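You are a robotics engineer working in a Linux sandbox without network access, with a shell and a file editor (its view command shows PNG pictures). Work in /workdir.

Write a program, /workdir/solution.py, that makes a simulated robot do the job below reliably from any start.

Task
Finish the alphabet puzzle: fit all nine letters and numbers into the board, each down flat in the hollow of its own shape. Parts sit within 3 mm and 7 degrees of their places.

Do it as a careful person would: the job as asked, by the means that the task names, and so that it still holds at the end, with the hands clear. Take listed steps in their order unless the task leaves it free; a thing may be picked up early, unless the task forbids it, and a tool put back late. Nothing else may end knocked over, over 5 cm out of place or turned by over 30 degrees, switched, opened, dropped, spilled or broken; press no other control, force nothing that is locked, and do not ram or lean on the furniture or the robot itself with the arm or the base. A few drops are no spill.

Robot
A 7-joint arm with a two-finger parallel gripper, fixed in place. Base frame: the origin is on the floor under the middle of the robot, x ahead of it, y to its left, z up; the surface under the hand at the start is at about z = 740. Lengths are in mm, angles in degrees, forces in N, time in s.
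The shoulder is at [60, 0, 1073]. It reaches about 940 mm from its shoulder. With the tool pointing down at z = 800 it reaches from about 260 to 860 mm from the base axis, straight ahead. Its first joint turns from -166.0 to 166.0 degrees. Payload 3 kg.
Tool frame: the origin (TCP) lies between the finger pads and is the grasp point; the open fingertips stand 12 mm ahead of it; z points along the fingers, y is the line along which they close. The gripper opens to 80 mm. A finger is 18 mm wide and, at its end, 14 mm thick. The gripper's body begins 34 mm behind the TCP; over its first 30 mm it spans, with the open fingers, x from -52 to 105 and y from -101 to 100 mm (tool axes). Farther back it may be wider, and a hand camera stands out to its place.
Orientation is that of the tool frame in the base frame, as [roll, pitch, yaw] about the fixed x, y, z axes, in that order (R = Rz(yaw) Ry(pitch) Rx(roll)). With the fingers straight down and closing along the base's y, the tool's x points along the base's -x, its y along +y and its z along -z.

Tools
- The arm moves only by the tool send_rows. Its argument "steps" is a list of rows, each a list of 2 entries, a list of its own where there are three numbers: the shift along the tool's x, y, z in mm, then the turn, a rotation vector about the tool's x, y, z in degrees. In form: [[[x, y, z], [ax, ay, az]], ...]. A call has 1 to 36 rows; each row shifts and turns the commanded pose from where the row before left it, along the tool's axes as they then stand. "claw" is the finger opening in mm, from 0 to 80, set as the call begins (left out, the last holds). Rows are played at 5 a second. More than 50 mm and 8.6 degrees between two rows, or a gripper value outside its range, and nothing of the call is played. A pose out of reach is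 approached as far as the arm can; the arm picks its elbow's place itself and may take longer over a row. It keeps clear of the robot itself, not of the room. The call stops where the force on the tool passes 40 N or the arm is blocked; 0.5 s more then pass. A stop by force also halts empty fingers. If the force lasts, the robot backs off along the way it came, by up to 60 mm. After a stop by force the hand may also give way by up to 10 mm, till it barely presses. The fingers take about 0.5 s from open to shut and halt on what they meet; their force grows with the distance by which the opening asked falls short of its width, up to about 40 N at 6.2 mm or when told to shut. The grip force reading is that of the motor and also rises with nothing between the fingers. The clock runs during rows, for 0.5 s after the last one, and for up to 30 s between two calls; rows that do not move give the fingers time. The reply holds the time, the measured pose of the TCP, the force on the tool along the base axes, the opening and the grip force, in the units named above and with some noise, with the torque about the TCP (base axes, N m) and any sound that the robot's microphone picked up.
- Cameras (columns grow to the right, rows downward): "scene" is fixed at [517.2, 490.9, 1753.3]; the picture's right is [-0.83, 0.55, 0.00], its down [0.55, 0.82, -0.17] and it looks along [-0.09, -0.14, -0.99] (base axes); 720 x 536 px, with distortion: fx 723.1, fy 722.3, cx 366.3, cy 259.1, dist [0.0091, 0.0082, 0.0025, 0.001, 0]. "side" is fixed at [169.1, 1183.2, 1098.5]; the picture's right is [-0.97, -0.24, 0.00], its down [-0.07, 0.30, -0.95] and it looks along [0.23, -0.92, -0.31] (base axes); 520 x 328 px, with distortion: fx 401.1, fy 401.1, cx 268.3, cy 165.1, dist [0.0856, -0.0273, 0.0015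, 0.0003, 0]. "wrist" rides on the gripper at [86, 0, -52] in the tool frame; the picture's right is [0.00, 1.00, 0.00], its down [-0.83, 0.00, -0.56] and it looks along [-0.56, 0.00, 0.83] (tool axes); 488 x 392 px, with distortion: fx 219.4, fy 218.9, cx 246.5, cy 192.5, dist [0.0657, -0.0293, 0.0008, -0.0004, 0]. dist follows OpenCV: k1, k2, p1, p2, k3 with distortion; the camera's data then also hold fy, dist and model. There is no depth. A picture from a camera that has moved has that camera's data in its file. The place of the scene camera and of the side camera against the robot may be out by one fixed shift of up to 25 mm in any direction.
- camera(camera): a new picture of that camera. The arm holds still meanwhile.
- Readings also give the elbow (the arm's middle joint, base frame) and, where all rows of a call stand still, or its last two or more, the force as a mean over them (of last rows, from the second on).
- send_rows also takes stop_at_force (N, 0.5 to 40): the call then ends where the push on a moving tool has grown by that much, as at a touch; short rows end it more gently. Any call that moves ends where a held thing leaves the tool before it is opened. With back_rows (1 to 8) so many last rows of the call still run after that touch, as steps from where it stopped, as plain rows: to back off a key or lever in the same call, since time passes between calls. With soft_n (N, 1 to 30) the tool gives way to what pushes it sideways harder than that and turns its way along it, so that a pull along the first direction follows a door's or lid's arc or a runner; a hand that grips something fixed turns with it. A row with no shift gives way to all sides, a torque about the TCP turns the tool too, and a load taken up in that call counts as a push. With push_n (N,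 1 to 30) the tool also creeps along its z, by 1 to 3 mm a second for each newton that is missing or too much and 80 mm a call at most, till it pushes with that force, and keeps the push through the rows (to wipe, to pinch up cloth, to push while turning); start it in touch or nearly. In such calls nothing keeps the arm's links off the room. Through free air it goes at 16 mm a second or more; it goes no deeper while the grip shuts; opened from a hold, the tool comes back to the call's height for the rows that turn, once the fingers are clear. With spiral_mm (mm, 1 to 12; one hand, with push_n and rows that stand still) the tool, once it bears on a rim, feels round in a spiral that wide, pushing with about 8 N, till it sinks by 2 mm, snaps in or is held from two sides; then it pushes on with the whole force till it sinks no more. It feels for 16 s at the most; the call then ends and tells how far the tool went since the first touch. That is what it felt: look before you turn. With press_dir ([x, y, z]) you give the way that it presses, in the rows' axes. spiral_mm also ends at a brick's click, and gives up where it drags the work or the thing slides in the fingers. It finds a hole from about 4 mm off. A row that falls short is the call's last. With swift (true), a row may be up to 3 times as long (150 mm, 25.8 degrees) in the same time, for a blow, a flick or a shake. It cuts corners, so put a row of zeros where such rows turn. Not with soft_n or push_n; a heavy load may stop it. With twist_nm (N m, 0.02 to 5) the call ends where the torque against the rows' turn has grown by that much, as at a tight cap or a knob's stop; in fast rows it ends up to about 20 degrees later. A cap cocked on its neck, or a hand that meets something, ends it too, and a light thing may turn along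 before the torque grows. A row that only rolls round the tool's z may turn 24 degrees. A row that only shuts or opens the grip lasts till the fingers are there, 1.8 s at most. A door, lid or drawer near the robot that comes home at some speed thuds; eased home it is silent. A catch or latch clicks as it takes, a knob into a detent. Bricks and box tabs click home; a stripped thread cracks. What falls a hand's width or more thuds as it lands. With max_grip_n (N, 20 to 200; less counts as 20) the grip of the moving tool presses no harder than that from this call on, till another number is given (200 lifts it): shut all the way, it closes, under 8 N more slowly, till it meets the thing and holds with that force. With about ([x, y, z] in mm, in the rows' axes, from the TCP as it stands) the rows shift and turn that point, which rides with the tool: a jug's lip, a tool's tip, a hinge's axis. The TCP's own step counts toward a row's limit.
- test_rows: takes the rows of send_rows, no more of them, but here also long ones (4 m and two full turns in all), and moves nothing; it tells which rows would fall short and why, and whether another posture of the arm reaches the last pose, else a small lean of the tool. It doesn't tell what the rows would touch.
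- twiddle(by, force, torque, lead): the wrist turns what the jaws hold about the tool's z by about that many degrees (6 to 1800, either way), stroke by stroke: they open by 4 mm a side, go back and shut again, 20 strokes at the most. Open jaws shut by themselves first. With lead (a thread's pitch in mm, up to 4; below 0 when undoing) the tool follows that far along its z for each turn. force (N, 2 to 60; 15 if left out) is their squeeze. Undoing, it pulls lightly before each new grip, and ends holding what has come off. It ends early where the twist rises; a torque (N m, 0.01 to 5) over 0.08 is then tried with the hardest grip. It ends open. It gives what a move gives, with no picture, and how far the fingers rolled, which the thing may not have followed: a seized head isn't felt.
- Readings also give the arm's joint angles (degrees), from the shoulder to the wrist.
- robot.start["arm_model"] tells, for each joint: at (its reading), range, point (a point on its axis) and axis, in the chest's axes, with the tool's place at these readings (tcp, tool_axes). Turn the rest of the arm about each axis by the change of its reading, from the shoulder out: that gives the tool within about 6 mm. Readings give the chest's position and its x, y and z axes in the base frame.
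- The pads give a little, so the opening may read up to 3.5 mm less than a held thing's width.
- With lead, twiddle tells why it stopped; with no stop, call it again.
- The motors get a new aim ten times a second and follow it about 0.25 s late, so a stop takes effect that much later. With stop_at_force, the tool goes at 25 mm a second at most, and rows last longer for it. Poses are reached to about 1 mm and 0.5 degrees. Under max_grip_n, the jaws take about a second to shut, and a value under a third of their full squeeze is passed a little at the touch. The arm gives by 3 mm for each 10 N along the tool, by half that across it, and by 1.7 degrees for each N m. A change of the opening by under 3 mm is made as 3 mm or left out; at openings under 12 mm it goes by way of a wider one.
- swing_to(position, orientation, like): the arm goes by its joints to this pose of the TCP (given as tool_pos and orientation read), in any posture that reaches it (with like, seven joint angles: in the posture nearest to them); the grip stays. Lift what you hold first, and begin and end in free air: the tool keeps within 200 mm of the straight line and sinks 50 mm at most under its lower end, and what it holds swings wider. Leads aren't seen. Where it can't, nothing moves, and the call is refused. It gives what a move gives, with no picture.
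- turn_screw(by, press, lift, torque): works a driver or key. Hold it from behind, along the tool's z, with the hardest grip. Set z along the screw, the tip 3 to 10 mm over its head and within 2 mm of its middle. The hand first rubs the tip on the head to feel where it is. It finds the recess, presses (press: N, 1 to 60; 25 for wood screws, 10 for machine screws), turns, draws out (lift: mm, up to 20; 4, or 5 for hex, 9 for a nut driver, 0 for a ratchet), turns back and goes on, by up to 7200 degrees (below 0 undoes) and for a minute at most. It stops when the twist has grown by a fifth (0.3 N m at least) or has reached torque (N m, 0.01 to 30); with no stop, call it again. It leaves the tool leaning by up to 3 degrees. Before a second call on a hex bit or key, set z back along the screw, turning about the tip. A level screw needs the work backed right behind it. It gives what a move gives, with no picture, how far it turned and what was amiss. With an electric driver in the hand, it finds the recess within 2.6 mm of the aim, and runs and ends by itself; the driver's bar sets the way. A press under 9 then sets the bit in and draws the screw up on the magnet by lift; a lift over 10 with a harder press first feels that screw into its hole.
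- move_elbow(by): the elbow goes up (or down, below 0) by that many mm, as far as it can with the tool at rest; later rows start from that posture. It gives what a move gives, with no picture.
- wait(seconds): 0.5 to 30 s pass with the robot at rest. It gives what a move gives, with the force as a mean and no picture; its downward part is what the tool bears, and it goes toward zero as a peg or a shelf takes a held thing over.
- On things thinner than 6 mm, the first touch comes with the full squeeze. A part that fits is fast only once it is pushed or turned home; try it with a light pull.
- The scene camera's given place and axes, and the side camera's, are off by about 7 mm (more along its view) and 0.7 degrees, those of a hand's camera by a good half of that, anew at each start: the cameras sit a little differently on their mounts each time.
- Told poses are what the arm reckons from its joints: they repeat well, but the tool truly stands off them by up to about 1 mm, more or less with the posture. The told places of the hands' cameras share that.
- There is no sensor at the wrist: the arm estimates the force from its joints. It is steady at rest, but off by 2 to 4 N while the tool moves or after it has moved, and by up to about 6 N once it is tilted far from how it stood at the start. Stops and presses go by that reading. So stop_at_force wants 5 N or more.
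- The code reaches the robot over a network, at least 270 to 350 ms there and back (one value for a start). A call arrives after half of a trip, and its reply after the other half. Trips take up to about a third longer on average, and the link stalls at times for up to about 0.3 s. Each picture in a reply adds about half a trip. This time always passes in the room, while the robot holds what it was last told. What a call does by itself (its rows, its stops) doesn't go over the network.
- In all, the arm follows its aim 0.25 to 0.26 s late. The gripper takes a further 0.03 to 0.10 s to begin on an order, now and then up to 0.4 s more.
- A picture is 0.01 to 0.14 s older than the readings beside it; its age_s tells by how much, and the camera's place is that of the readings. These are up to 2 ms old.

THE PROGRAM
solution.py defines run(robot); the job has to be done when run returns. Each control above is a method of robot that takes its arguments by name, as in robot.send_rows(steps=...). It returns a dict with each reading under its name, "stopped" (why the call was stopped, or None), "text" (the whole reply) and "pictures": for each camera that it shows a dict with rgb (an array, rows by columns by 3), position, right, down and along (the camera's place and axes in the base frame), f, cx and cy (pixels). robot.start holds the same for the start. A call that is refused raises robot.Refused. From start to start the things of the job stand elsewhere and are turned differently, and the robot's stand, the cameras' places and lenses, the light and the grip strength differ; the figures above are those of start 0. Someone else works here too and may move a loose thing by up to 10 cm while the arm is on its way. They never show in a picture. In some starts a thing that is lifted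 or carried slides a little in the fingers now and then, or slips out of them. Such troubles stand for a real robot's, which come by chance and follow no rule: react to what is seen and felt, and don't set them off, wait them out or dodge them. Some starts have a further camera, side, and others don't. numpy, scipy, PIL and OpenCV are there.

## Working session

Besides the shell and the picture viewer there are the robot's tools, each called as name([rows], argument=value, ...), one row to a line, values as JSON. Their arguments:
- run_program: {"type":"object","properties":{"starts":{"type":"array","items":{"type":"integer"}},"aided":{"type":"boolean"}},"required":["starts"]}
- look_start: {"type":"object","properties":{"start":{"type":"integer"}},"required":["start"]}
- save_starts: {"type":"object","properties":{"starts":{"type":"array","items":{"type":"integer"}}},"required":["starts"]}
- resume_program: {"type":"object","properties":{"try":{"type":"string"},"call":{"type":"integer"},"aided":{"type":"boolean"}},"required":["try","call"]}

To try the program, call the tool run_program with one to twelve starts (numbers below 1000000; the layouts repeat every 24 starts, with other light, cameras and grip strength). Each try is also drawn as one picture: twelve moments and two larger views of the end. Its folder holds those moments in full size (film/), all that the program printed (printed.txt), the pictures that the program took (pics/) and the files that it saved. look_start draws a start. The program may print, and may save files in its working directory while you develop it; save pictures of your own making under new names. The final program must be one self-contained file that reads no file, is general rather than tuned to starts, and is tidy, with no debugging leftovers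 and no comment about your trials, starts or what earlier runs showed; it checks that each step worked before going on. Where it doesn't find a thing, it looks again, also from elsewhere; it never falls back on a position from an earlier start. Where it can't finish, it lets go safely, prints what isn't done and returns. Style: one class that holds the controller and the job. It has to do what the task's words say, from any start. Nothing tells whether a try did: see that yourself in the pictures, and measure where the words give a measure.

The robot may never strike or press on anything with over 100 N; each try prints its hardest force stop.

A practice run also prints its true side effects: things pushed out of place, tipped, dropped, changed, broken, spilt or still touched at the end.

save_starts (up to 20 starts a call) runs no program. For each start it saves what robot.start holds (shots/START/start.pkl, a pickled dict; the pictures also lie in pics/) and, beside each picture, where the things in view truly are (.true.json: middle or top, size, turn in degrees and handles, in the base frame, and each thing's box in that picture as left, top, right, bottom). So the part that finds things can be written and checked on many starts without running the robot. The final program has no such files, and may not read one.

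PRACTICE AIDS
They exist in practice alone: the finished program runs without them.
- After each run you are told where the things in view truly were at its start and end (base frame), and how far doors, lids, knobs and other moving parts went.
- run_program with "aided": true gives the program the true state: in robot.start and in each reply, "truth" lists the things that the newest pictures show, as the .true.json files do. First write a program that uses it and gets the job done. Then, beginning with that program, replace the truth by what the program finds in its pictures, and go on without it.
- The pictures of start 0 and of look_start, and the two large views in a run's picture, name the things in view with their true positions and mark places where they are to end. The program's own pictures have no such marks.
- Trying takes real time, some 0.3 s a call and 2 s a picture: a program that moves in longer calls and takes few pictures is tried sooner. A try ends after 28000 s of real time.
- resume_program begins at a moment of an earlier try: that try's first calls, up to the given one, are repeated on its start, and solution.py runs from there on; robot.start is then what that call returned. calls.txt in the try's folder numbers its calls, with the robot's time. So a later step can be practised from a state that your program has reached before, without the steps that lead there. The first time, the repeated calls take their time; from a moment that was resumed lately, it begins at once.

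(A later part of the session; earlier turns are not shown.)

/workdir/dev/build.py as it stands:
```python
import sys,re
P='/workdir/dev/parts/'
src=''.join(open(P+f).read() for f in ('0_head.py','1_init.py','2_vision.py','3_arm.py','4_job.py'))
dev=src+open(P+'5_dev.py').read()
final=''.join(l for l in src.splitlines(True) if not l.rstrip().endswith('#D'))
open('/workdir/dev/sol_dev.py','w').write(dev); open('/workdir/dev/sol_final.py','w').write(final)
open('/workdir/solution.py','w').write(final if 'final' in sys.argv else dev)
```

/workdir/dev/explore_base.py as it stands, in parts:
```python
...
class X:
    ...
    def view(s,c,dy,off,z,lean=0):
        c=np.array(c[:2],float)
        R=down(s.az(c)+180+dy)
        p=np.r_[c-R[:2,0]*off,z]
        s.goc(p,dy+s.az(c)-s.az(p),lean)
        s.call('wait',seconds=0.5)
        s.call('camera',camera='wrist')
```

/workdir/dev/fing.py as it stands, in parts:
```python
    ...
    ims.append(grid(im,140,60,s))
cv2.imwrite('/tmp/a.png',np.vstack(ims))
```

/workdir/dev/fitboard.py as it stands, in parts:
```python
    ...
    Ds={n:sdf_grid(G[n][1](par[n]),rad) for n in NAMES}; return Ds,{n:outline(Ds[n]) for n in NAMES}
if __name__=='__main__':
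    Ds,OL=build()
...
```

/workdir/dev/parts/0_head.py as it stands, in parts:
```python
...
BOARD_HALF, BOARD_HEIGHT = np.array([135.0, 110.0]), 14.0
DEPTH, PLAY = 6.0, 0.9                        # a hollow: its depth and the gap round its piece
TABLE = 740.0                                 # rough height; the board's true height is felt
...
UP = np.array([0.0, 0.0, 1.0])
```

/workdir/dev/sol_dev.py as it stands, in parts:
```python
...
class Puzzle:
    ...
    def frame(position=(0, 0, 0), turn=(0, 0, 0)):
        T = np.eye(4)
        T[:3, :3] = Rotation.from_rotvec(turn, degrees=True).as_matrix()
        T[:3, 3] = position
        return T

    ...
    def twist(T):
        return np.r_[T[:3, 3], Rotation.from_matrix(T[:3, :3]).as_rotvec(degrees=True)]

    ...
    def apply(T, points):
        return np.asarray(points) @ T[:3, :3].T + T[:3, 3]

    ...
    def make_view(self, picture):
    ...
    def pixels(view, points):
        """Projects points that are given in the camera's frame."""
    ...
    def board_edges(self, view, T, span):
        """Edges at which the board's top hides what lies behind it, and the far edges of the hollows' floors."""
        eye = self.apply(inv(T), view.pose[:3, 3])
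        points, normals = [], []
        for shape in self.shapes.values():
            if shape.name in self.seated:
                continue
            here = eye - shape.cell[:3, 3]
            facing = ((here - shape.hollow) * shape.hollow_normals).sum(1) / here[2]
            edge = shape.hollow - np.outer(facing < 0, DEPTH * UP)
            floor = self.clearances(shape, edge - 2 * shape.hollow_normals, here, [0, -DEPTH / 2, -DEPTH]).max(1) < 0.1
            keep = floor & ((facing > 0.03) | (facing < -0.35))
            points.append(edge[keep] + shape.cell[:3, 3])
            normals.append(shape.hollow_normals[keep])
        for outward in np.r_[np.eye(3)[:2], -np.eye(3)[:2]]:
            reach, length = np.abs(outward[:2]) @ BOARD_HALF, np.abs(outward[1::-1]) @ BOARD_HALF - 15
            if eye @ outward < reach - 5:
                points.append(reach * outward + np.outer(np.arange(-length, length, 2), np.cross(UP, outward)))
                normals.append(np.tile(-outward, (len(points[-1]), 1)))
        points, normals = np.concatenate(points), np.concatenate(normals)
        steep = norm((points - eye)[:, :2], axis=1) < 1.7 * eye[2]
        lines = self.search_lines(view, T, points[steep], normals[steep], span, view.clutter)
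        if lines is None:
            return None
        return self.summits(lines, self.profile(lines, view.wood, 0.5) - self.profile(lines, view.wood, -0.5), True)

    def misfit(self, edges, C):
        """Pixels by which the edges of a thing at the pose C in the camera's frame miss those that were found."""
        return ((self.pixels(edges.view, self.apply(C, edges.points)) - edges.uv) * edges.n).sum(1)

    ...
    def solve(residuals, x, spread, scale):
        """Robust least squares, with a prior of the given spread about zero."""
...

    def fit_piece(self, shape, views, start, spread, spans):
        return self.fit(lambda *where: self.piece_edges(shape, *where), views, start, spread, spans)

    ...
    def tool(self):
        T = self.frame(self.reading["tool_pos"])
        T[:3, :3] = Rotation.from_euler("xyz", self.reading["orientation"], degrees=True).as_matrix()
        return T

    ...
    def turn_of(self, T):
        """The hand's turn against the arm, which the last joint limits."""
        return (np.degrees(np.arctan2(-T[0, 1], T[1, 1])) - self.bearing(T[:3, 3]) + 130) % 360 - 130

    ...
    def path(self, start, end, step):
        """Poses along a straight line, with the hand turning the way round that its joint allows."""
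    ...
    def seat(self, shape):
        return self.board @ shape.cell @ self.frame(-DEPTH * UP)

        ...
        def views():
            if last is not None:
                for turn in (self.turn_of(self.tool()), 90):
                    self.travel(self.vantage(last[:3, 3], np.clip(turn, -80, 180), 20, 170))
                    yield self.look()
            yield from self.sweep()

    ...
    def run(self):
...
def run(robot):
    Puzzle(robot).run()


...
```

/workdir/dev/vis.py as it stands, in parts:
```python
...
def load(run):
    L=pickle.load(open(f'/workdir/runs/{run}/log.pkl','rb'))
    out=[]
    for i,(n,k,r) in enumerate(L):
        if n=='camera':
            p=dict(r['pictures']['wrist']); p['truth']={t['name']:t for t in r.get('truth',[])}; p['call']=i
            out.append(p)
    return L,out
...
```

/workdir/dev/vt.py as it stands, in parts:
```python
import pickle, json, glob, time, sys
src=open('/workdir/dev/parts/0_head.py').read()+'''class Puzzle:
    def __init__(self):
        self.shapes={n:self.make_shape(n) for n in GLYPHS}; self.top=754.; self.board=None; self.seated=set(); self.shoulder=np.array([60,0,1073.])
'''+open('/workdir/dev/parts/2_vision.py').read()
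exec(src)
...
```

View /workdir/runs/007_start0/film.png

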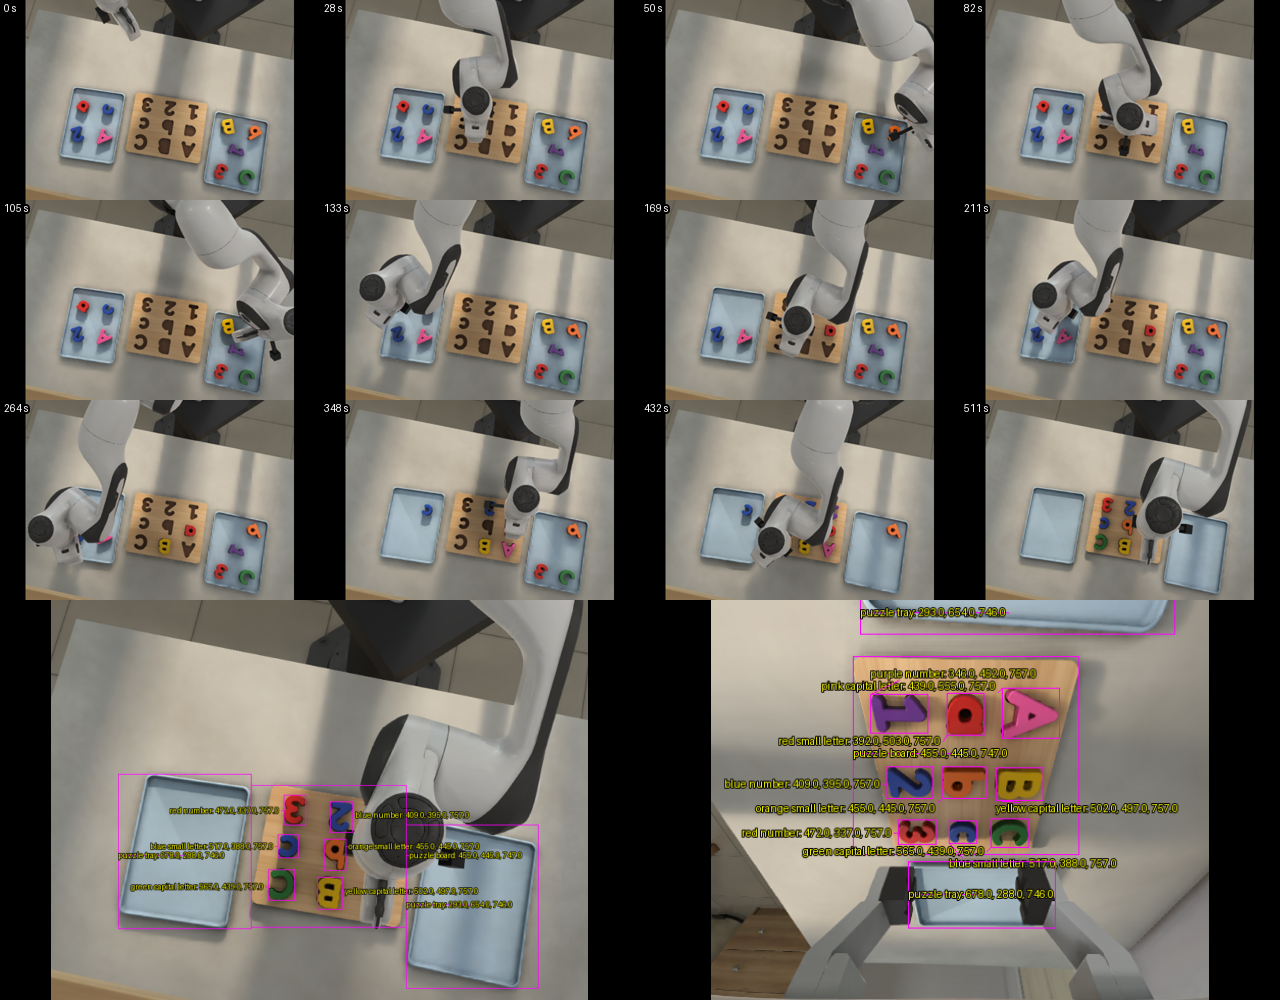

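```bash
cd /workdir/dev; cat > replay.py <<'EOF'
"""Replays a logged run through a copy of the program, recording its views and fits."""
import sys, pickle, importlib.util, io, contextlib
import numpy as np, cv2
np.set_printoptions(precision=2,suppress=True,linewidth=200)
class End(Exception): pass
class Fake:
    class Refused(Exception): pass
    def __init__(s,L): s.L=L; s.i=0; s.start=L[0][2]
    def __getattr__(s,name):
        def call(**k):
            s.i+=1
            if s.i>=len(s.L) or s.L[s.i][0]!=name: raise End(f'diverged at {s.i}')
            if isinstance(s.L[s.i][2],str): raise Fake.Refused(s.L[s.i][2])
            return s.L[s.i][2]
        return call
def module(path):
    sp=importlib.util.spec_from_file_location('m',path); m=importlib.util.module_from_spec(sp); sp.loader.exec_module(m); return m
def replay(run):
    import glob,os,copy
    d=glob.glob(f'/workdir/runs/{run}*')[0]; L=pickle.load(open(d+'/log.pkl','rb'))
    cache=f'/tmp/replay_{os.path.basename(d)}.pkl'
    if os.path.exists(cache): return L,pickle.load(open(cache,'rb'))
    m=module(d+'/solution.py'); F=Fake(L); K=m.Puzzle(F); rec={}
    look0=K.look
    def look(camera='wrist'):
        v=look0(camera); v.call=F.i
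        rec[F.i]=dict(camera=camera,mount=K.mounts[camera].copy(),board=None if K.board is None else K.board.copy(),pieces={k:p.copy() for k,p in K.pieces.items()},seated=set(K.seated),
                      held=K.held and dict(name=K.held.shape.name,pose=K.held.pose.copy(),width=K.held.width),reading=K.reading,caller=sys._getframe(1).f_code.co_name,fits=[],top=K.top)
        return v
    K.look=look; fit0=K.fit
    def fit(finder,views,start,spread,spans):
        f=fit0(finder,views,start,spread,spans)
        if hasattr(views[-1],'call'):
            name=sys._getframe(1).f_locals.get('shape'); 
            rec[views[-1].call]['fits'].append(dict(what=name.name if sys._getframe(1).f_code.co_name=='fit_piece' else 'board',pose=f.pose,support=f.support,start=start,n=len(views)))
        return f
    K.fit=fit
    with contextlib.redirect_stdout(io.StringIO()):
        try: K.run()
        except End as e: print(e,file=sys.stderr)
    pickle.dump(rec,open(cache,'wb'))
    return L,rec
def view_at(K,L,rec,i):
    r=rec[i]; K.mounts[r['camera']]=r['mount']; K.board=r['board']; K.pieces=dict(r['pieces']); K.seated=set(r['seated']); K.reading=r['reading']; K.top=r['top']
    from types import SimpleNamespace as NS
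    K.held=r['held'] and NS(shape=K.shapes[r['held']['name']],pose=r['held']['pose'],width=r['held']['width'])
    K.robot=NS(camera=lambda camera:L[i][2]); return K.look(r['camera'])
def overlay(K,v,sets,S=2,crop=None):
    im=v.rgb[...,::-1].astype(np.uint8).copy()
    u0=np.zeros(2) if crop is None else np.array(crop[:2]); size=(im.shape[1]*S,im.shape[0]*S) if crop is None else (crop[2]*S,crop[3]*S)
    im=cv2.warpAffine(im,np.float32([[S,0,-S*u0[0]],[0,S,-S*u0[1]]]),size,flags=cv2.INTER_CUBIC)
    for c in cv2.findContours(v.fingers,cv2.RETR_EXTERNAL,cv2.CHAIN_APPROX_SIMPLE)[0]: cv2.polylines(im,[((c-u0)*S).astype(np.int32)],True,(255,255,0),1)
    for e,T in sets:
        if e is None: continue
        for q,rr in zip(e.uv,K.misfit(e,np.linalg.inv(v.pose)@T)):
            cv2.circle(im,tuple(((q-u0)*S).round().astype(int)),1,(255,255,255) if abs(rr)<.3 else (0,255,0) if 0<rr<.8 else (255,0,255) if -.8<rr<0 else (0,0,0),-1)
    return im
EOF
cat > v1.py <<'EOF'
from replay import *
import sol_dev as S
L,rec=replay('007'); K=S.Puzzle(Fake(L))
print([(i,r['caller']) for i,r in rec.items()][:30])
T=[]
for i in list(rec)[:4]:
    v=view_at(K,L,rec,i); f=rec[i]['fits'][-1]
    T.append(overlay(K,v,[(K.board_edges(v,f['pose'],2),f['pose'])]))
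cv2.imwrite('/tmp/a.png',np.vstack([np.hstack(T[:2]),np.hstack(T[2:])]))
EOF
time python v1.py
```

```text
[(1, 'sweep'), (3, 'first_sight_of_board'), (5, 'calibrate'), (7, 'calibrate'), (9, 'calibrate'), (11, 'calibrate'), (17, 'approach'), (19, 'approach'), (21, 'approach'), (23, 'approach'), (25, 'approach'), (27, 'approach'), (30, 'pick'), (33, 'insert'), (36, 'insert'), (41, 'insert'), (48, 'insert'), (52, 'insert'), (58, 'put_down'), (66, 'approach'), (68, 'approach'), (71, 'pick'), (74, 'insert'), (77, 'insert'), (79, 'insert'), (82, 'transfer'), (84, 'approach'), (86, 'approach'), (89, 'pick'), (92, 'insert')]Traceback (most recent call last):
  File "/workdir/dev/v1.py", line 7, in <module>
    v=view_at(K,L,rec,i); f=rec[i]['fits'][-1]
                            ~~~~~~~~~~~~~~^^^^
IndexError: list index out of range

real	0m10.129s
user	0m10.285s
sys	0m0.268s
```

View /tmp/a.png

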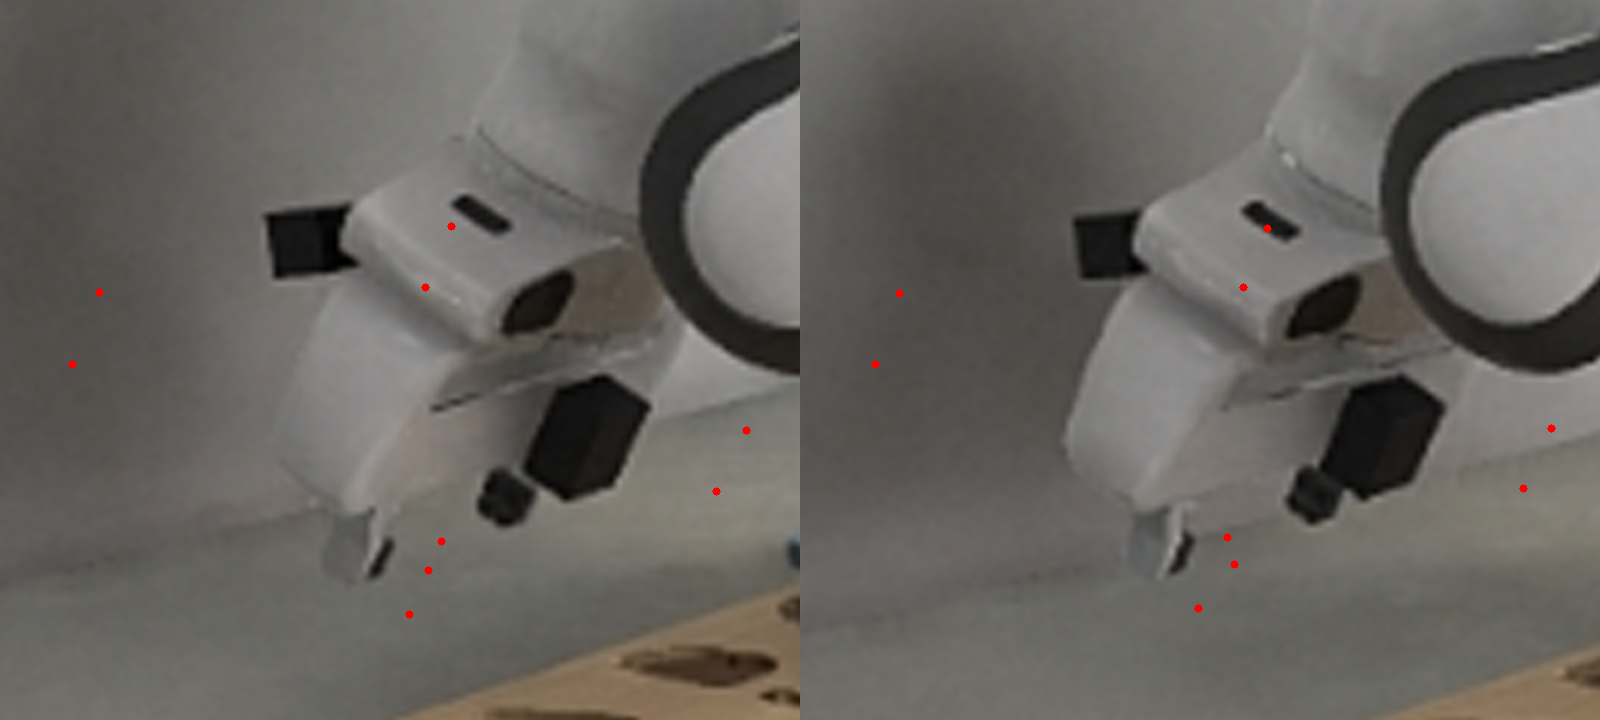

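```bash
cd /workdir/dev; sed -i 's/list(rec)\[:4\]/(5,7,9,11)/; /^print/d' v1.py; rm /tmp/a.png; python v1.py
```

```text
(no output)
```

View /tmp/a.png

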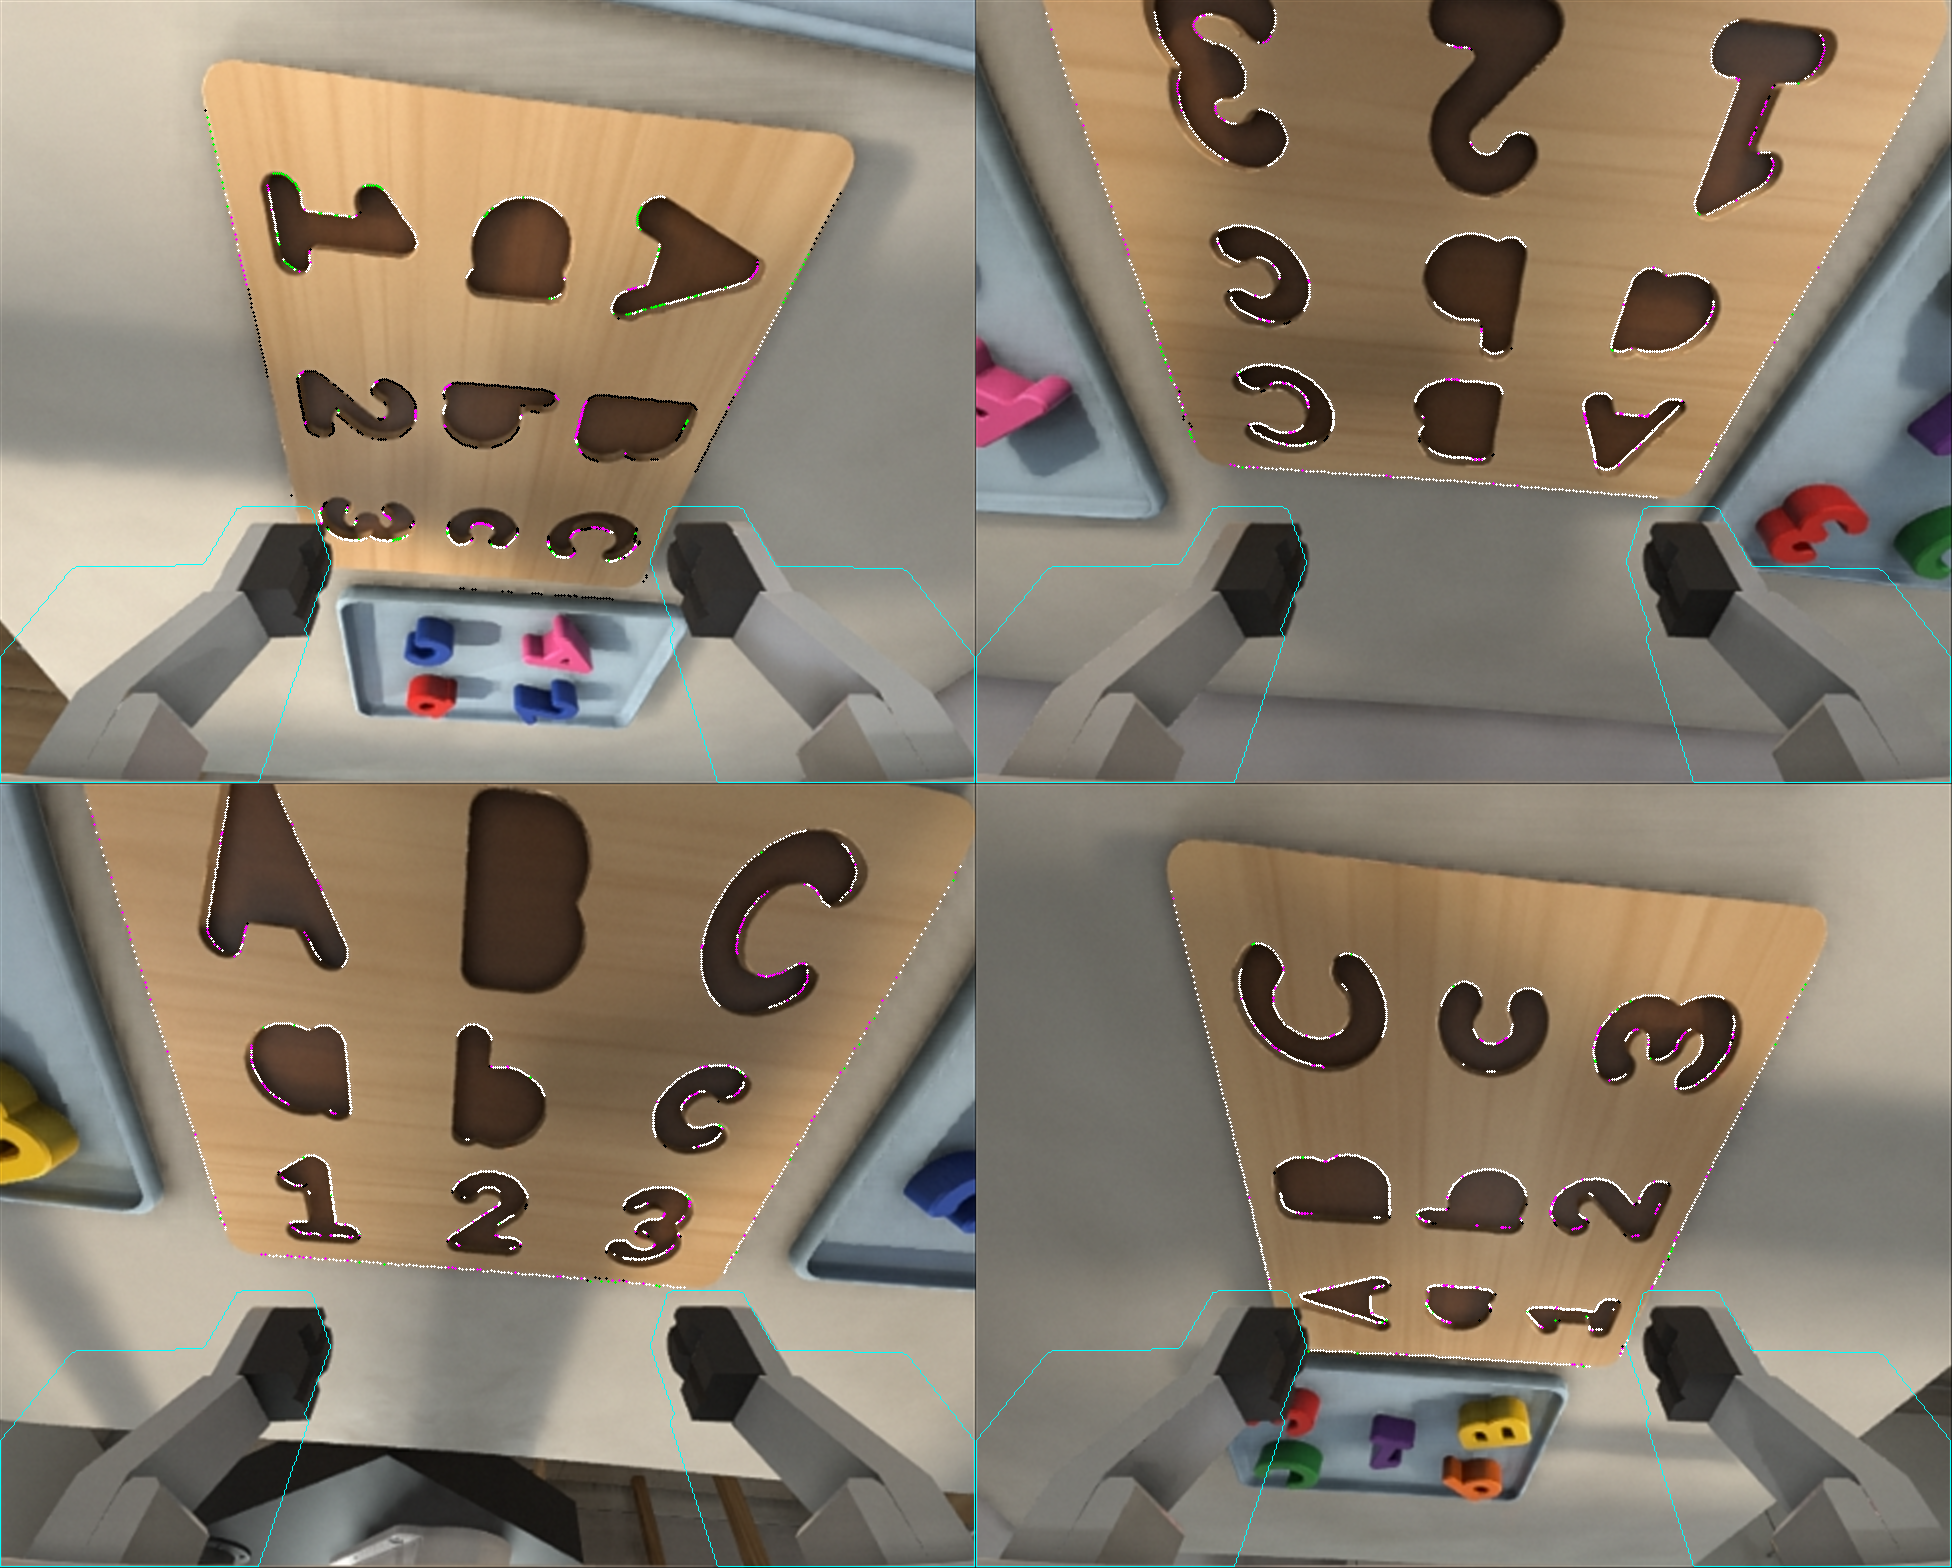

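```bash
cd /workdir/dev; python - <<'EOF'
s=open('parts/2_vision.py').read()
s=s.replace("edge = shape.hollow - np.outer(facing < 0, DEPTH * UP)","edge = shape.hollow - np.outer(facing < 0, FLOOR * UP)")
s=s.replace("[0, -DEPTH / 2, -DEPTH]","[0, -FLOOR / 2, -FLOOR]")
s=s.replace("keep = floor & ((facing > 0.03) | (facing < -0.35))","keep = floor & ((facing > 0.03) | (facing < -0.35) & (span < 3))")
open('parts/2_vision.py','w').write(s)
s=open('parts/0_head.py').read()
s=s.replace("DEPTH, PLAY = 6.0, 0.9                        # a hollow: its depth and the gap round its piece","DEPTH, FLOOR, PLAY = 6.0, 5.6, 0.9            # a hollow: its depth, that of its dark lining, the gap round its piece")
open('parts/0_head.py','w').write(s)
EOF
python build.py; cat > ba3.py <<'EOF'
from replay import *
import sol_dev as S
from numpy.linalg import inv,norm
def adjust(run,show=True):
    L,rec=replay(run); K=S.Puzzle(Fake(L))
    B0=[r['board'] for r in rec.values() if r['board'] is not None][0]; M0=list(rec.values())[-1]['mount']
    E=[]
    for i,r in rec.items():
        if r['camera']!='wrist' or r['caller'] in('approach','pick','put_down'): continue
        v=view_at(K,L,rec,i); v.pose=v.told@M0
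        f=K.fit(K.board_edges,[v],B0,[3,3,2,.5,.5,1],(5,3,2,2))
        e=K.board_edges(v,f.pose,2)
        if f.support>.6 and len(e.points)>100: e.i=i; e.floor=e.points[:,2]<-1; e.border=(np.abs(e.points[:,:2])>S.BOARD_HALF-1).any(1); E.append(e)
    # parameters: mount 6, board 6, biases 3 (px: rim, floor mm, border), per picture 6
    n=15+6*len(E); x=np.zeros(n); sp=np.r_[3,3,3,1,1,1,5,5,.01,.1,.1,2,1,1,1,np.tile([.3,.3,.3,.05,.05,.05],len(E))]
    def res(e,p):
        C=inv(e.view.told@M0@K.frame(p[:3],p[3:6])@K.frame(p[15:18],p[18:]))@B0@K.frame(p[6:9],p[9:12])
        pts=e.points.copy(); pts[e.floor,2]-=p[13]
        return ((K.pixels(e.view,K.apply(C,pts))-e.uv)*e.n).sum(1)+p[12]*(~e.floor&~e.border)+p[14]*e.border
    for it in range(6):
        H=np.diag(sp**-2.);g=x/sp**2;R=[]
        for k,e in enumerate(E):
            idx=np.r_[0:15,15+6*k:21+6*k]; p=x[idx]; r=res(e,p); J=np.stack([(res(e,p+.01*d)-r)/.01 for d in np.eye(21)],1)
            w=1/(1+(r/.4)**2)/.6**2; H[np.ix_(idx,idx)]+=J.T@(J*w[:,None]); g[idx]+=J.T@(w*r); R.append(r)
        x-=np.linalg.solve(H,g)
    if show:
        print('mount0',K.twist(M0),'change',x[:6],'in tool axes',K.twist(K.camera_seat@M0@K.frame(x[:3],x[3:6])@inv(M0)@inv(K.camera_seat)))
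        print('board',x[6:12],'bias rim px, floor mm, border px',x[12:15],'mad',np.median(np.abs(np.concatenate(R))),'dev',x[15:].reshape(-1,6).std(0))
    B=B0@K.frame(x[6:9],x[9:12]); M=M0@K.frame(x[:3],x[3:6])
    poses={e.i:e.view.told@M@K.frame(x[15+6*k:18+6*k],x[18+6*k:21+6*k]) for k,e in enumerate(E)}
    return K,L,rec,B,M,poses,E
if __name__=='__main__':
    K,L,rec,B,M,poses,E=adjust(sys.argv[1])
    for e in E:
        r=rec[e.i]; tool=e.view.told@inv(K.camera_seat)
        d=K.twist(poses[e.i]@inv(e.view.told@M)@tool)-K.twist(tool); d=K.twist(inv(tool)@poses[e.i]@inv(M)@inv(K.camera_seat))
        out=f"{e.i} {r['caller'][:8]} n={len(e.points)} z={tool[2,3]:.0f} turn={K.turn_of(tool):.0f} dev {d}"
        if r['held']:
            sh=K.shapes[r['held']['name']]; v=view_at(K,L,rec,e.i); v.pose=poses[e.i]; K.board=B
            f=K.fit_piece(sh,[v],v.tool@r['held']['pose'],[5,5,5,5,10,3],(8,5,3,2,2))
            if tool[2,3]<782: out+=f" {sh.name} {K.twist(inv(K.seat(sh))@f.pose)} {f.support:.2f}"
        print(out)
EOF
python ba3.py 007
```

```text
mount0 [ 0.16 -1.21 -1.29 -0.21 -0.66  0.49] change [-0.57 -0.01 -0.01  0.03  0.19 -0.28] in tool axes [ 0.04 -0.05  0.03  0.    0.03 -0.34]
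board [-0.14 -0.02  0.   -0.06  0.    0.33] bias rim px, floor mm, border px [ 0.06 -0.02 -0.04] mad 0.11588643086265205 dev [0.12 0.13 0.16 0.02 0.02 0.02]
3 first_si n=1642 z=924 turn=-0 dev [-0.32  0.34 -0.26 -0.04 -0.05  0.02]
5 calibrat n=1686 z=874 turn=-90 dev [ 0.02  0.16 -0.22 -0.02 -0.02  0.01]
7 calibrat n=1629 z=875 turn=5 dev [ 0.02  0.17 -0.21 -0.04 -0.04  0.02]
9 calibrat n=1459 z=875 turn=185 dev [-0.01 -0.02 -0.1   0.01 -0.04  0.02]
11 calibrat n=1560 z=874 turn=100 dev [-0.14 -0.17 -0.17  0.01 -0.02  0.02]
33 insert n=978 z=803 turn=179 dev [-0.02 -0.24 -0.15 -0.    0.01  0.03]
36 insert n=481 z=779 turn=179 dev [ 0.07 -0.17 -0.13  0.01  0.02  0.03] b [-0.62  1.26  9.91 -0.1  -0.07  0.26] 0.61
41 insert n=466 z=779 turn=179 dev [ 0.08 -0.08  0.04  0.03  0.02 -0.  ] b [-1.07  0.12  9.95 -0.44  0.34  0.08] 0.63
48 insert n=456 z=779 turn=179 dev [ 0.17 -0.07  0.09  0.02  0.03  0.03] b [-1.19  0.22  9.69 -0.07  0.25  0.72] 0.63
52 insert n=462 z=779 turn=179 dev [ 0.18  0.03  0.24 -0.    0.03  0.02] b [-1.51  0.03  9.71  0.19  0.18  0.26] 0.65
74 insert n=730 z=803 turn=-9 dev [-0.26 -0.02 -0.14 -0.02  0.02  0.  ]
77 insert n=467 z=780 turn=-10 dev [ 0.01  0.03 -0.16  0.02  0.   -0.01] a [-0.35  0.56  9.74  1.05 -0.03 -0.11] 0.99
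79 insert n=255 z=770 turn=-10 dev [-0.04 -0.12 -0.02 -0.01 -0.04  0.01] a [-0.26  1.29 -0.24  0.28 -0.16  1.14] 0.86
82 transfer n=655 z=796 turn=-10 dev [-0.09  0.06 -0.07  0.   -0.   -0.02]
92 insert n=1013 z=802 turn=82 dev [ 0.11 -0.04 -0.01  0.   -0.01 -0.01]
95 insert n=394 z=779 turn=87 dev [-0.15 -0.15  0.22 -0.02 -0.    0.02] c [-2.44  1.22  8.36  0.71  0.56 -0.6 ] 0.72
101 insert n=389 z=779 turn=87 dev [-0.18 -0.23  0.14 -0.01 -0.01  0.03] c [-1.36  1.47  8.45  1.09  0.34 -0.7 ] 0.75
107 insert n=378 z=779 turn=87 dev [-0.25 -0.13  0.05 -0.01 -0.02  0.01] c [-2.21  0.93  8.43  1.07  1.03 -0.92] 0.73
111 insert n=379 z=779 turn=88 dev [-0.24  0.17  0.05 -0.02 -0.02  0.02] c [-2.08  0.84  8.31  0.95  1.29 -0.53] 0.76
128 insert n=406 z=802 turn=84 dev [-0.05 -0.03  0.23 -0.01  0.02 -0.  ]
131 insert n=362 z=780 turn=88 dev [-0.05  0.02  0.29  0.01  0.04 -0.05] B [-0.66  1.45 10.41 -0.34 -0.67  0.28] 0.96
137 insert n=347 z=779 turn=88 dev [ 0.07 -0.07  0.08 -0.01  0.03 -0.03] B [-0.23  0.67  9.4  -0.18 -0.82  0.62] 0.98
141 insert n=230 z=770 turn=88 dev [-0.12 -0.03  0.18 -0.01  0.01 -0.02] B [-0.3   0.56  0.8  -0.22 -1.99  0.23] 0.96
144 transfer n=452 z=797 turn=88 dev [-0.12  0.14  0.28  0.01  0.03 -0.03]
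154 insert n=453 z=803 turn=83 dev [-0.09 -0.07 -0.12 -0.01  0.02  0.02]
157 insert n=379 z=779 turn=89 dev [ 0.1  -0.04 -0.06 -0.01  0.   -0.02] 2 [-1.01  0.03  9.01  0.12  0.2  -0.28] 0.79
161 insert n=377 z=779 turn=89 dev [ 0.12 -0.03 -0.03 -0.02  0.02 -0.03] 2 [-0.6   0.71  8.95  0.05  0.16 -0.15] 0.81
163 insert n=301 z=770 turn=89 dev [ 0.1  -0.01 -0.3  -0.    0.01 -0.  ] 2 [-0.17  0.74  0.36 -0.17 -0.01  0.11] 0.87
166 transfer n=453 z=798 turn=89 dev [-0.01  0.22 -0.09 -0.   -0.01 -0.03]
176 insert n=332 z=803 turn=146 dev [ 0.04  0.06  0.22  0.01  0.01 -0.02]
179 insert n=133 z=780 turn=148 dev [-0.1   0.03  0.21 -0.01  0.01 -0.04] A [-1.27 -0.05  9.62 -0.6  -0.33 -0.02] 0.99
184 transfer n=149 z=797 turn=148 dev [-0.34  0.16  0.12 -0.01 -0.01 -0.  ]
194 insert n=271 z=802 turn=74 dev [ 0.15 -0.21 -0.21  0.01 -0.01 -0.01]
197 insert n=138 z=780 turn=79 dev [ 0.11 -0.   -0.08  0.    0.01  0.03] 1 [-1.97  0.4   9.11  0.12  0.78 -0.58] 0.77
202 insert n=136 z=780 turn=79 dev [ 0.13  0.05 -0.01 -0.    0.01  0.  ] 1 [-1.29  0.78  9.16  0.02  0.59 -0.32] 0.81
209 transfer n=199 z=797 turn=79 dev [ 0.22 -0.07 -0.16  0.01 -0.02  0.05]
219 insert n=507 z=804 turn=98 dev [-0.05 -0.09 -0.12  0.01  0.   -0.02]
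222 insert n=264 z=780 turn=105 dev [ 0.18  0.   -0.14  0.02 -0.02 -0.  ] 3 [-0.89  0.55  9.41  0.04  0.57  0.12] 0.98
225 insert n=276 z=780 turn=106 dev [ 0.03  0.21  0.07  0.   -0.01 -0.02] 3 [-1.35  0.45  9.47 -0.32 -0.22  0.57] 0.98
231 insert n=131 z=771 turn=105 dev [ 0.13  0.22  0.07 -0.01  0.   -0.  ] 3 [-0.03  0.83  0.17 -0.09  0.05 -0.08] 0.92
234 transfer n=314 z=798 turn=105 dev [ 0.21  0.2   0.08 -0.01 -0.01 -0.01]
244 insert n=401 z=803 turn=57 dev [ 0.24  0.06  0.07  0.05  0.01 -0.04]
247 insert n=224 z=780 turn=60 dev [ 0.09  0.01 -0.02 -0.01 -0.    0.02] C [-1.23  0.87  9.07  0.57  0.37 -0.62] 0.90
251 insert n=224 z=779 turn=61 dev [ 0.04  0.08  0.15 -0.01 -0.    0.  ] C [-1.18  1.16  7.85  0.2  -0.17  0.06] 0.91
253 insert n=170 z=771 turn=60 dev [ 0.08 -0.01  0.1  -0.   -0.    0.  ] C [-0.37  0.83  0.14 -0.19 -0.1  -0.37] 0.98
256 transfer n=276 z=797 turn=60 dev [ 0.17  0.09  0.16  0.02  0.01 -0.  ]
266 insert n=285 z=801 turn=-1 dev [ 0.15 -0.1  -0.13  0.01 -0.01  0.03]
269 insert n=142 z=782 turn=-0 dev [ 0.19 -0.11 -0.05  0.01  0.    0.01]
274 transfer n=168 z=799 turn=-0 dev [ 0.21 -0.05 -0.17  0.02 -0.01  0.  ]
284 insert n=204 z=802 turn=-47 dev [-0.21  0.05 -0.1   0.02 -0.01 -0.  ]
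293 transfer n=117 z=797 turn=-50 dev [-0.07 -0.31 -0.01  0.    0.    0.01]
295 inspect n=198 z=865 turn=95 dev [-0.36  0.03  0.26  0.    0.   -0.02]
297 inspect n=194 z=865 turn=-96 dev [-0.11  0.07  0.08  0.    0.   -0.03]
```

```bash
cd /workdir/dev; cat > an1.py <<'EOF'
from ba3 import *
K,L,rec,B,M,poses,E=adjust(sys.argv[1])
for e in E:
    r=rec[e.i]; tool=e.view.told@inv(K.camera_seat)
    if not r['held'] or tool[2,3]>790: continue
    sh=K.shapes[r['held']['name']]; v=view_at(K,L,rec,e.i); used=v.pose.copy(); to_used=used@inv(poses[e.i])
    true_cell=to_used@B@sh.cell
    out=f"{e.i} {sh.name} turn {K.turn_of(tool):4.0f} used-true cell {K.twist(inv(true_cell)@r['board']@sh.cell)[[0,1,2,5]]}"
    hv=[f for f in r['fits'] if f['what']=='board']
    if hv: out+=f" hover-true {K.twist(inv(true_cell)@hv[0]['pose']@sh.cell)[[0,1,2,5]]}"
    f=K.fit_piece(sh,[v],v.tool@r['held']['pose'],[5,5,5,5,10,3],(8,5,3,2,2))
    out+=f" free-hold {K.twist(inv(v.tool@r['held']['pose'])@f.pose)[[0,1,2,5]]} hold-true {K.twist(inv(true_cell)@v.tool@r['held']['pose'])[[0,1,2,5]]}"
    print(out)
V=[]
for i in [i for i in rec if rec[i]['caller']=='inspect']:
    v=view_at(K,L,rec,i); v.pose=poses[i]; V.append(v)
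K.board=B
for n,sh in K.shapes.items():
    f=K.fit_piece(sh,V,K.seat(sh),[3,3,3,.01,.01,3],(5,3,2,2)); print(n,K.twist(inv(K.seat(sh))@f.pose),f.support)
EOF
python an1.py 007
```

```text
mount0 [ 0.16 -1.21 -1.29 -0.21 -0.66  0.49] change [-0.57 -0.01 -0.01  0.03  0.19 -0.28] in tool axes [ 0.04 -0.05  0.03  0.    0.03 -0.34]
board [-0.14 -0.02  0.   -0.06  0.    0.33] bias rim px, floor mm, border px [ 0.06 -0.02 -0.04] mad 0.11588643086265205 dev [0.12 0.13 0.16 0.02 0.02 0.02]
36 b turn  179 used-true cell [ 0.35  0.06  0.11 -0.01] hover-true [ 0.03 -0.09 -0.07 -0.01] free-hold [0.08 0.35 0.31 0.07] hold-true [-0.71  0.96  3.66  0.16]
41 b turn  179 used-true cell [ 0.42  0.07 -0.05  0.03] hover-true [ 0.03 -0.06 -0.06 -0.04] free-hold [0.11 0.38 0.44 0.2 ] hold-true [-1.19 -0.22  3.55 -0.15]
48 b turn  179 used-true cell [ 0.43  0.16 -0.1   0.  ] hover-true [ 0.04 -0.07 -0.07 -0.01] free-hold [0.15 0.44 0.5  0.38] hold-true [-1.33 -0.22  3.18  0.37]
52 b turn  179 used-true cell [ 0.54  0.18 -0.25  0.01] hover-true [ 0.03 -0.08 -0.07 -0.01] free-hold [0.13 0.42 0.44 0.39] hold-true [-1.64 -0.39  3.26 -0.13]
77 a turn  -10 used-true cell [-0.34 -0.23  0.14  0.01] hover-true [-0.04  0.07  0.05 -0.03] free-hold [-0.07  0.06 -0.03 -0.23] hold-true [-0.28  0.48  3.79  0.13]
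79 a turn  -10 used-true cell [-0.2  -0.17  0.   -0.01] free-hold [ 0.07  0.61 -0.32  1.25] hold-true [-0.31  0.82 -5.92  0.12]
95 c turn   87 used-true cell [-0.3  -0.23 -0.11 -0.06] hover-true [ 0.19 -0.04  0.17 -0.02] free-hold [-0.94  0.13 -0.63 -0.4 ] hold-true [-1.63  1.1   2.92 -0.17]
101 c turn   87 used-true cell [-0.32 -0.14 -0.03 -0.07] hover-true [ 0.2  -0.04  0.18 -0.04] free-hold [-0.79  0.08 -0.51 -0.47] hold-true [-0.5   1.37  3.01 -0.1 ]
107 c turn   87 used-true cell [-0.4  -0.23  0.06 -0.05] hover-true [ 0.16 -0.06  0.17 -0.01] free-hold [-0.96  0.18 -0.57 -0.38] hold-true [-1.27  0.74  3.   -0.51]
111 c turn   88 used-true cell [-0.45 -0.53  0.06 -0.06] hover-true [ 0.15 -0.05  0.15 -0.02] free-hold [-0.96  0.15 -0.53 -0.65] hold-true [-1.08  0.69  2.87 -0.04]
131 B turn   88 used-true cell [ 0.   -0.32  0.17  0.05] hover-true [ 0.02  0.05 -0.01 -0.06] free-hold [0.56 0.15 0.44 0.37] hold-true [-1.23  1.3   3.97 -0.1 ]
137 B turn   88 used-true cell [ 0.1  -0.25  0.37  0.03] hover-true [ 0.02  0.06 -0.01 -0.07] free-hold [0.55 0.13 0.43 0.4 ] hold-true [-0.78  0.53  2.97  0.22]
141 B turn   88 used-true cell [-0.09 -0.29  0.27  0.02] free-hold [0.89 0.17 0.79 0.55] hold-true [-1.18  0.38 -6.03 -0.29]
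157 2 turn   89 used-true cell [ 0.21 -0.34  0.11  0.07] hover-true [-0.05  0.02 -0.05 -0.05] free-hold [-0.31  0.05 -0.27 -0.29] hold-true [-0.68 -0.03  3.29  0.04]
161 2 turn   89 used-true cell [ 0.24 -0.35  0.08  0.08] hover-true [-0.06  0.02 -0.05 -0.06] free-hold [-0.26  0.02 -0.21 -0.19] hold-true [-0.34  0.69  3.15  0.04]
163 2 turn   89 used-true cell [ 0.21 -0.36  0.34  0.05] free-hold [0.75 0.05 0.33 0.11] hold-true [-0.92  0.7  -5.98  0.03]
179 A turn  148 used-true cell [ 0.21 -0.26  0.14  0.03] hover-true [ 0.03  0.14  0.05 -0.12] free-hold [ 0.02 -0.16 -0.19  0.06] hold-true [-1.29  0.11  3.79 -0.07]
197 1 turn   79 used-true cell [ 0.02 -0.48  0.1  -0.1 ] hover-true [-0.   -0.07 -0.09  0.04] free-hold [-0.37 -0.09 -0.26 -0.4 ] hold-true [-1.58  0.5   3.38 -0.15]
202 1 turn   79 used-true cell [ 0.03 -0.54  0.03 -0.07] hover-true [ 0.   -0.04 -0.07  0.  ] free-hold [-0.28 -0.12 -0.19 -0.16] hold-true [-1.02  0.9   3.35 -0.13]
222 3 turn  105 used-true cell [ 0.27 -0.43  0.19 -0.06] hover-true [ 0.05 -0.03  0.02  0.07] free-hold [ 0.06 -0.06 -0.04  0.24] hold-true [-0.93  0.61  3.46 -0.13]
225 3 turn  106 used-true cell [ 0.15 -0.65 -0.02 -0.04] hover-true [ 0.07 -0.02  0.03  0.09] free-hold [ 0.14 -0.04  0.02  0.19] hold-true [-1.49  0.49  3.45  0.4 ]
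231 3 turn  105 used-true cell [ 0.26 -0.66 -0.01 -0.06] free-hold [0.77 0.09 0.29 0.08] hold-true [-0.83  0.74 -6.13 -0.12]
247 C turn   60 used-true cell [-0.42 -0.17  0.17 -0.08] hover-true [ 0.28 -0.05  0.41 -0.07] free-hold [-0.6   0.39 -0.51 -0.39] hold-true [-0.63  0.48  3.59 -0.24]
251 C turn   61 used-true cell [-0.5  -0.2   0.   -0.07] hover-true [ 0.23 -0.03  0.33 -0.07] free-hold [-0.37  0.28 -0.49 -0.21] hold-true [-0.8   0.88  2.35  0.26]
253 C turn   60 used-true cell [-0.41 -0.14  0.05 -0.07] free-hold [ 0.27 -0.14 -0.19 -0.12] hold-true [-0.64  0.96 -5.67 -0.21]
269 b turn   -0 used-true cell [-0.37 -0.03  0.05  0.01] hover-true [ 0.    0.03 -0.08 -0.  ] free-hold [ 0.13 -0.42  0.26  0.17] hold-true [-0.42  0.78  3.32  0.25]
b [-0.1  -0.09 -0.16  0.   -0.    0.5 ] 0.86
a [-0.3   0.5  -0.28  0.    0.   -0.05] 0.9178082191780822
c [-0.83 -0.2  -0.33 -0.    0.    0.26] 0.9716981132075472
B [-0.94  0.46 -0.21 -0.    0.    0.36] 0.9390243902439024
2 [-0.68  0.74 -0.45  0.   -0.    0.25] 0.9385665529010239
A [-0.76  0.6  -0.42 -0.   -0.   -0.39] 0.9054054054054054
1 [-0.1   0.75 -0.62  0.    0.   -0.03] 0.9085365853658537
3 [-0.56  0.79 -0.56  0.    0.    0.48] 0.9352941176470588
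C [-0.68  0.94 -0.59 -0.   -0.   -0.05] 0.8923076923076924
```

```bash
cd /workdir/dev; cat > an2.py <<'EOF'
from replay import *
import sol_dev as S
from numpy.linalg import inv,norm
from scipy.spatial.transform import Rotation
for run in ('007_start0','005_start1','006_start2','004_start0'):
    L=pickle.load(open(f'/workdir/runs/{run}/log.pkl','rb')); K=S.Puzzle(Fake(L)); A=[];b=[];rot=[]
    for n,k,r in L:
        if 'tool_pos' in r: K.reading=r
        if 'wrist' in r.get('pictures',{}):
            v=K.make_view(r['pictures']['wrist']); T=K.tool()
            A.append(np.c_[T[:3,:3],np.eye(3)]); b.append(v.told[:3,3]-T[:3,3]); rot.append(K.twist(inv(K.camera_seat)@inv(T)@v.told)[3:])
    A=np.array(A);b=np.array(b)
    x=np.linalg.lstsq(A[:,:2,[0,1,3,4]].reshape(-1,4),(b-A[:,:,2]*-52)[:,:2].ravel(),rcond=None)[0]
    e=(A[:,:2,[0,1,3,4]]@x-(b-A[:,:,2]*-52)[:,:2])
    print(run,len(b),'seat xy, world shift',x,'resid',e.std(0),np.abs(e).max(0),'dz',(b-A[:,:,:3]@[86,0,-52])[:,2].mean(),(b-A[:,:,:3]@[86,0,-52])[:,2].std(),'rot',np.mean(rot,0),np.std(rot,0),'start',K.camera_seat[:3,3], e[0])
    if run[:3]=='007': print(np.c_[(b-A[:,:,:3]@[86,0,-52]),np.degrees(np.arctan2(A[:,1,0],A[:,0,0]))][:30])
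EOF
python an2.py
```

```text
007_start0 98 seat xy, world shift [86.41  0.03 -0.16  0.7 ] resid [0.18 0.18] [0.5  0.59] dz 1.3728566042987929 0.16838327180649462 rot [-0.06  0.07  0.06] [0.05 0.06 0.05] start [ 86.7   0.8 -53.2] [ 0.13 -0.06]
[[  -0.7     0.8     1.2  -180.  ]
 [  -0.22   -0.16    1.45 -132.4 ]
 [  -0.09    0.97    1.25  143.8 ]
 [  -0.53    0.57    1.4  -126.6 ]
 [   0.26    1.27    1.5    53.9 ]
 [  -0.13    0.35    1.45  -36.8 ]
 [   0.04    0.44    1.4    -5.1 ]
 [   0.44    0.74    1.2    -5.1 ]
 [   0.35    0.59    1.4    -5.2 ]
 [   0.05    0.6     1.3    -5.2 ]
 [   0.29    0.9     1.25   -5.4 ]
 [   0.39    0.7     1.45   -5.4 ]
 [   0.19    0.6     1.15   -5.4 ]
 [   0.31    1.1     1.35   47.8 ]
 [   0.12    1.33    1.35   47.8 ]
 [   0.22    0.95    1.4    47.5 ]
 [   0.09    0.97    1.3    48.  ]
 [  -0.1     1.22    1.6    47.5 ]
 [   0.28    0.74    1.25   76.6 ]
 [   0.1     0.4     1.25  -69.8 ]
 [  -0.14    0.31    1.4   -66.8 ]
 [   0.06    0.46    1.19  -66.9 ]
 [  -0.57    0.23    1.17 -133.1 ]
 [  -0.47    0.43    1.47 -133.1 ]
 [  -0.56    0.22    1.58 -133.1 ]
 [  -0.42    0.33    1.53 -133.1 ]
 [  -0.57    0.03    1.4  -159.2 ]
 [  -0.69    0.5     1.4  -160.7 ]
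 [  -0.75    1.09    1.3  -161.2 ]
 [   0.05    0.47    1.5   -52.4 ]]
005_start1 121 seat xy, world shift [86.38 -0.01 -0.72  0.13] resid [0.16 0.16] [0.41 0.37] dz 1.407861955254376 0.1708258281266815 rot [0.09 0.   0.04] [0.05 0.05 0.04] start [ 87.1   0.1 -53.2] [-0.01  0.02]
006_start2 1 seat xy, world shift [ 43.3   -0.23 -43.3   -0.15] resid [0. 0.] [0. 0.] dz 1.3000792005089963 0.0 rot [-0. -0.  0.] [0. 0. 0.] start [ 86.6   -0.46 -53.3 ] [-0.  0.]
004_start0 6 seat xy, world shift [86.36  0.03 -0.37  0.54] resid [0.29 0.17] [0.49 0.26] dz 1.158567761137802 0.35171257299255343 rot [-0.07  0.05  0.04] [0.05 0.06 0.14] start [ 86.7   0.8 -53.2] [-0.04 -0.23]
```

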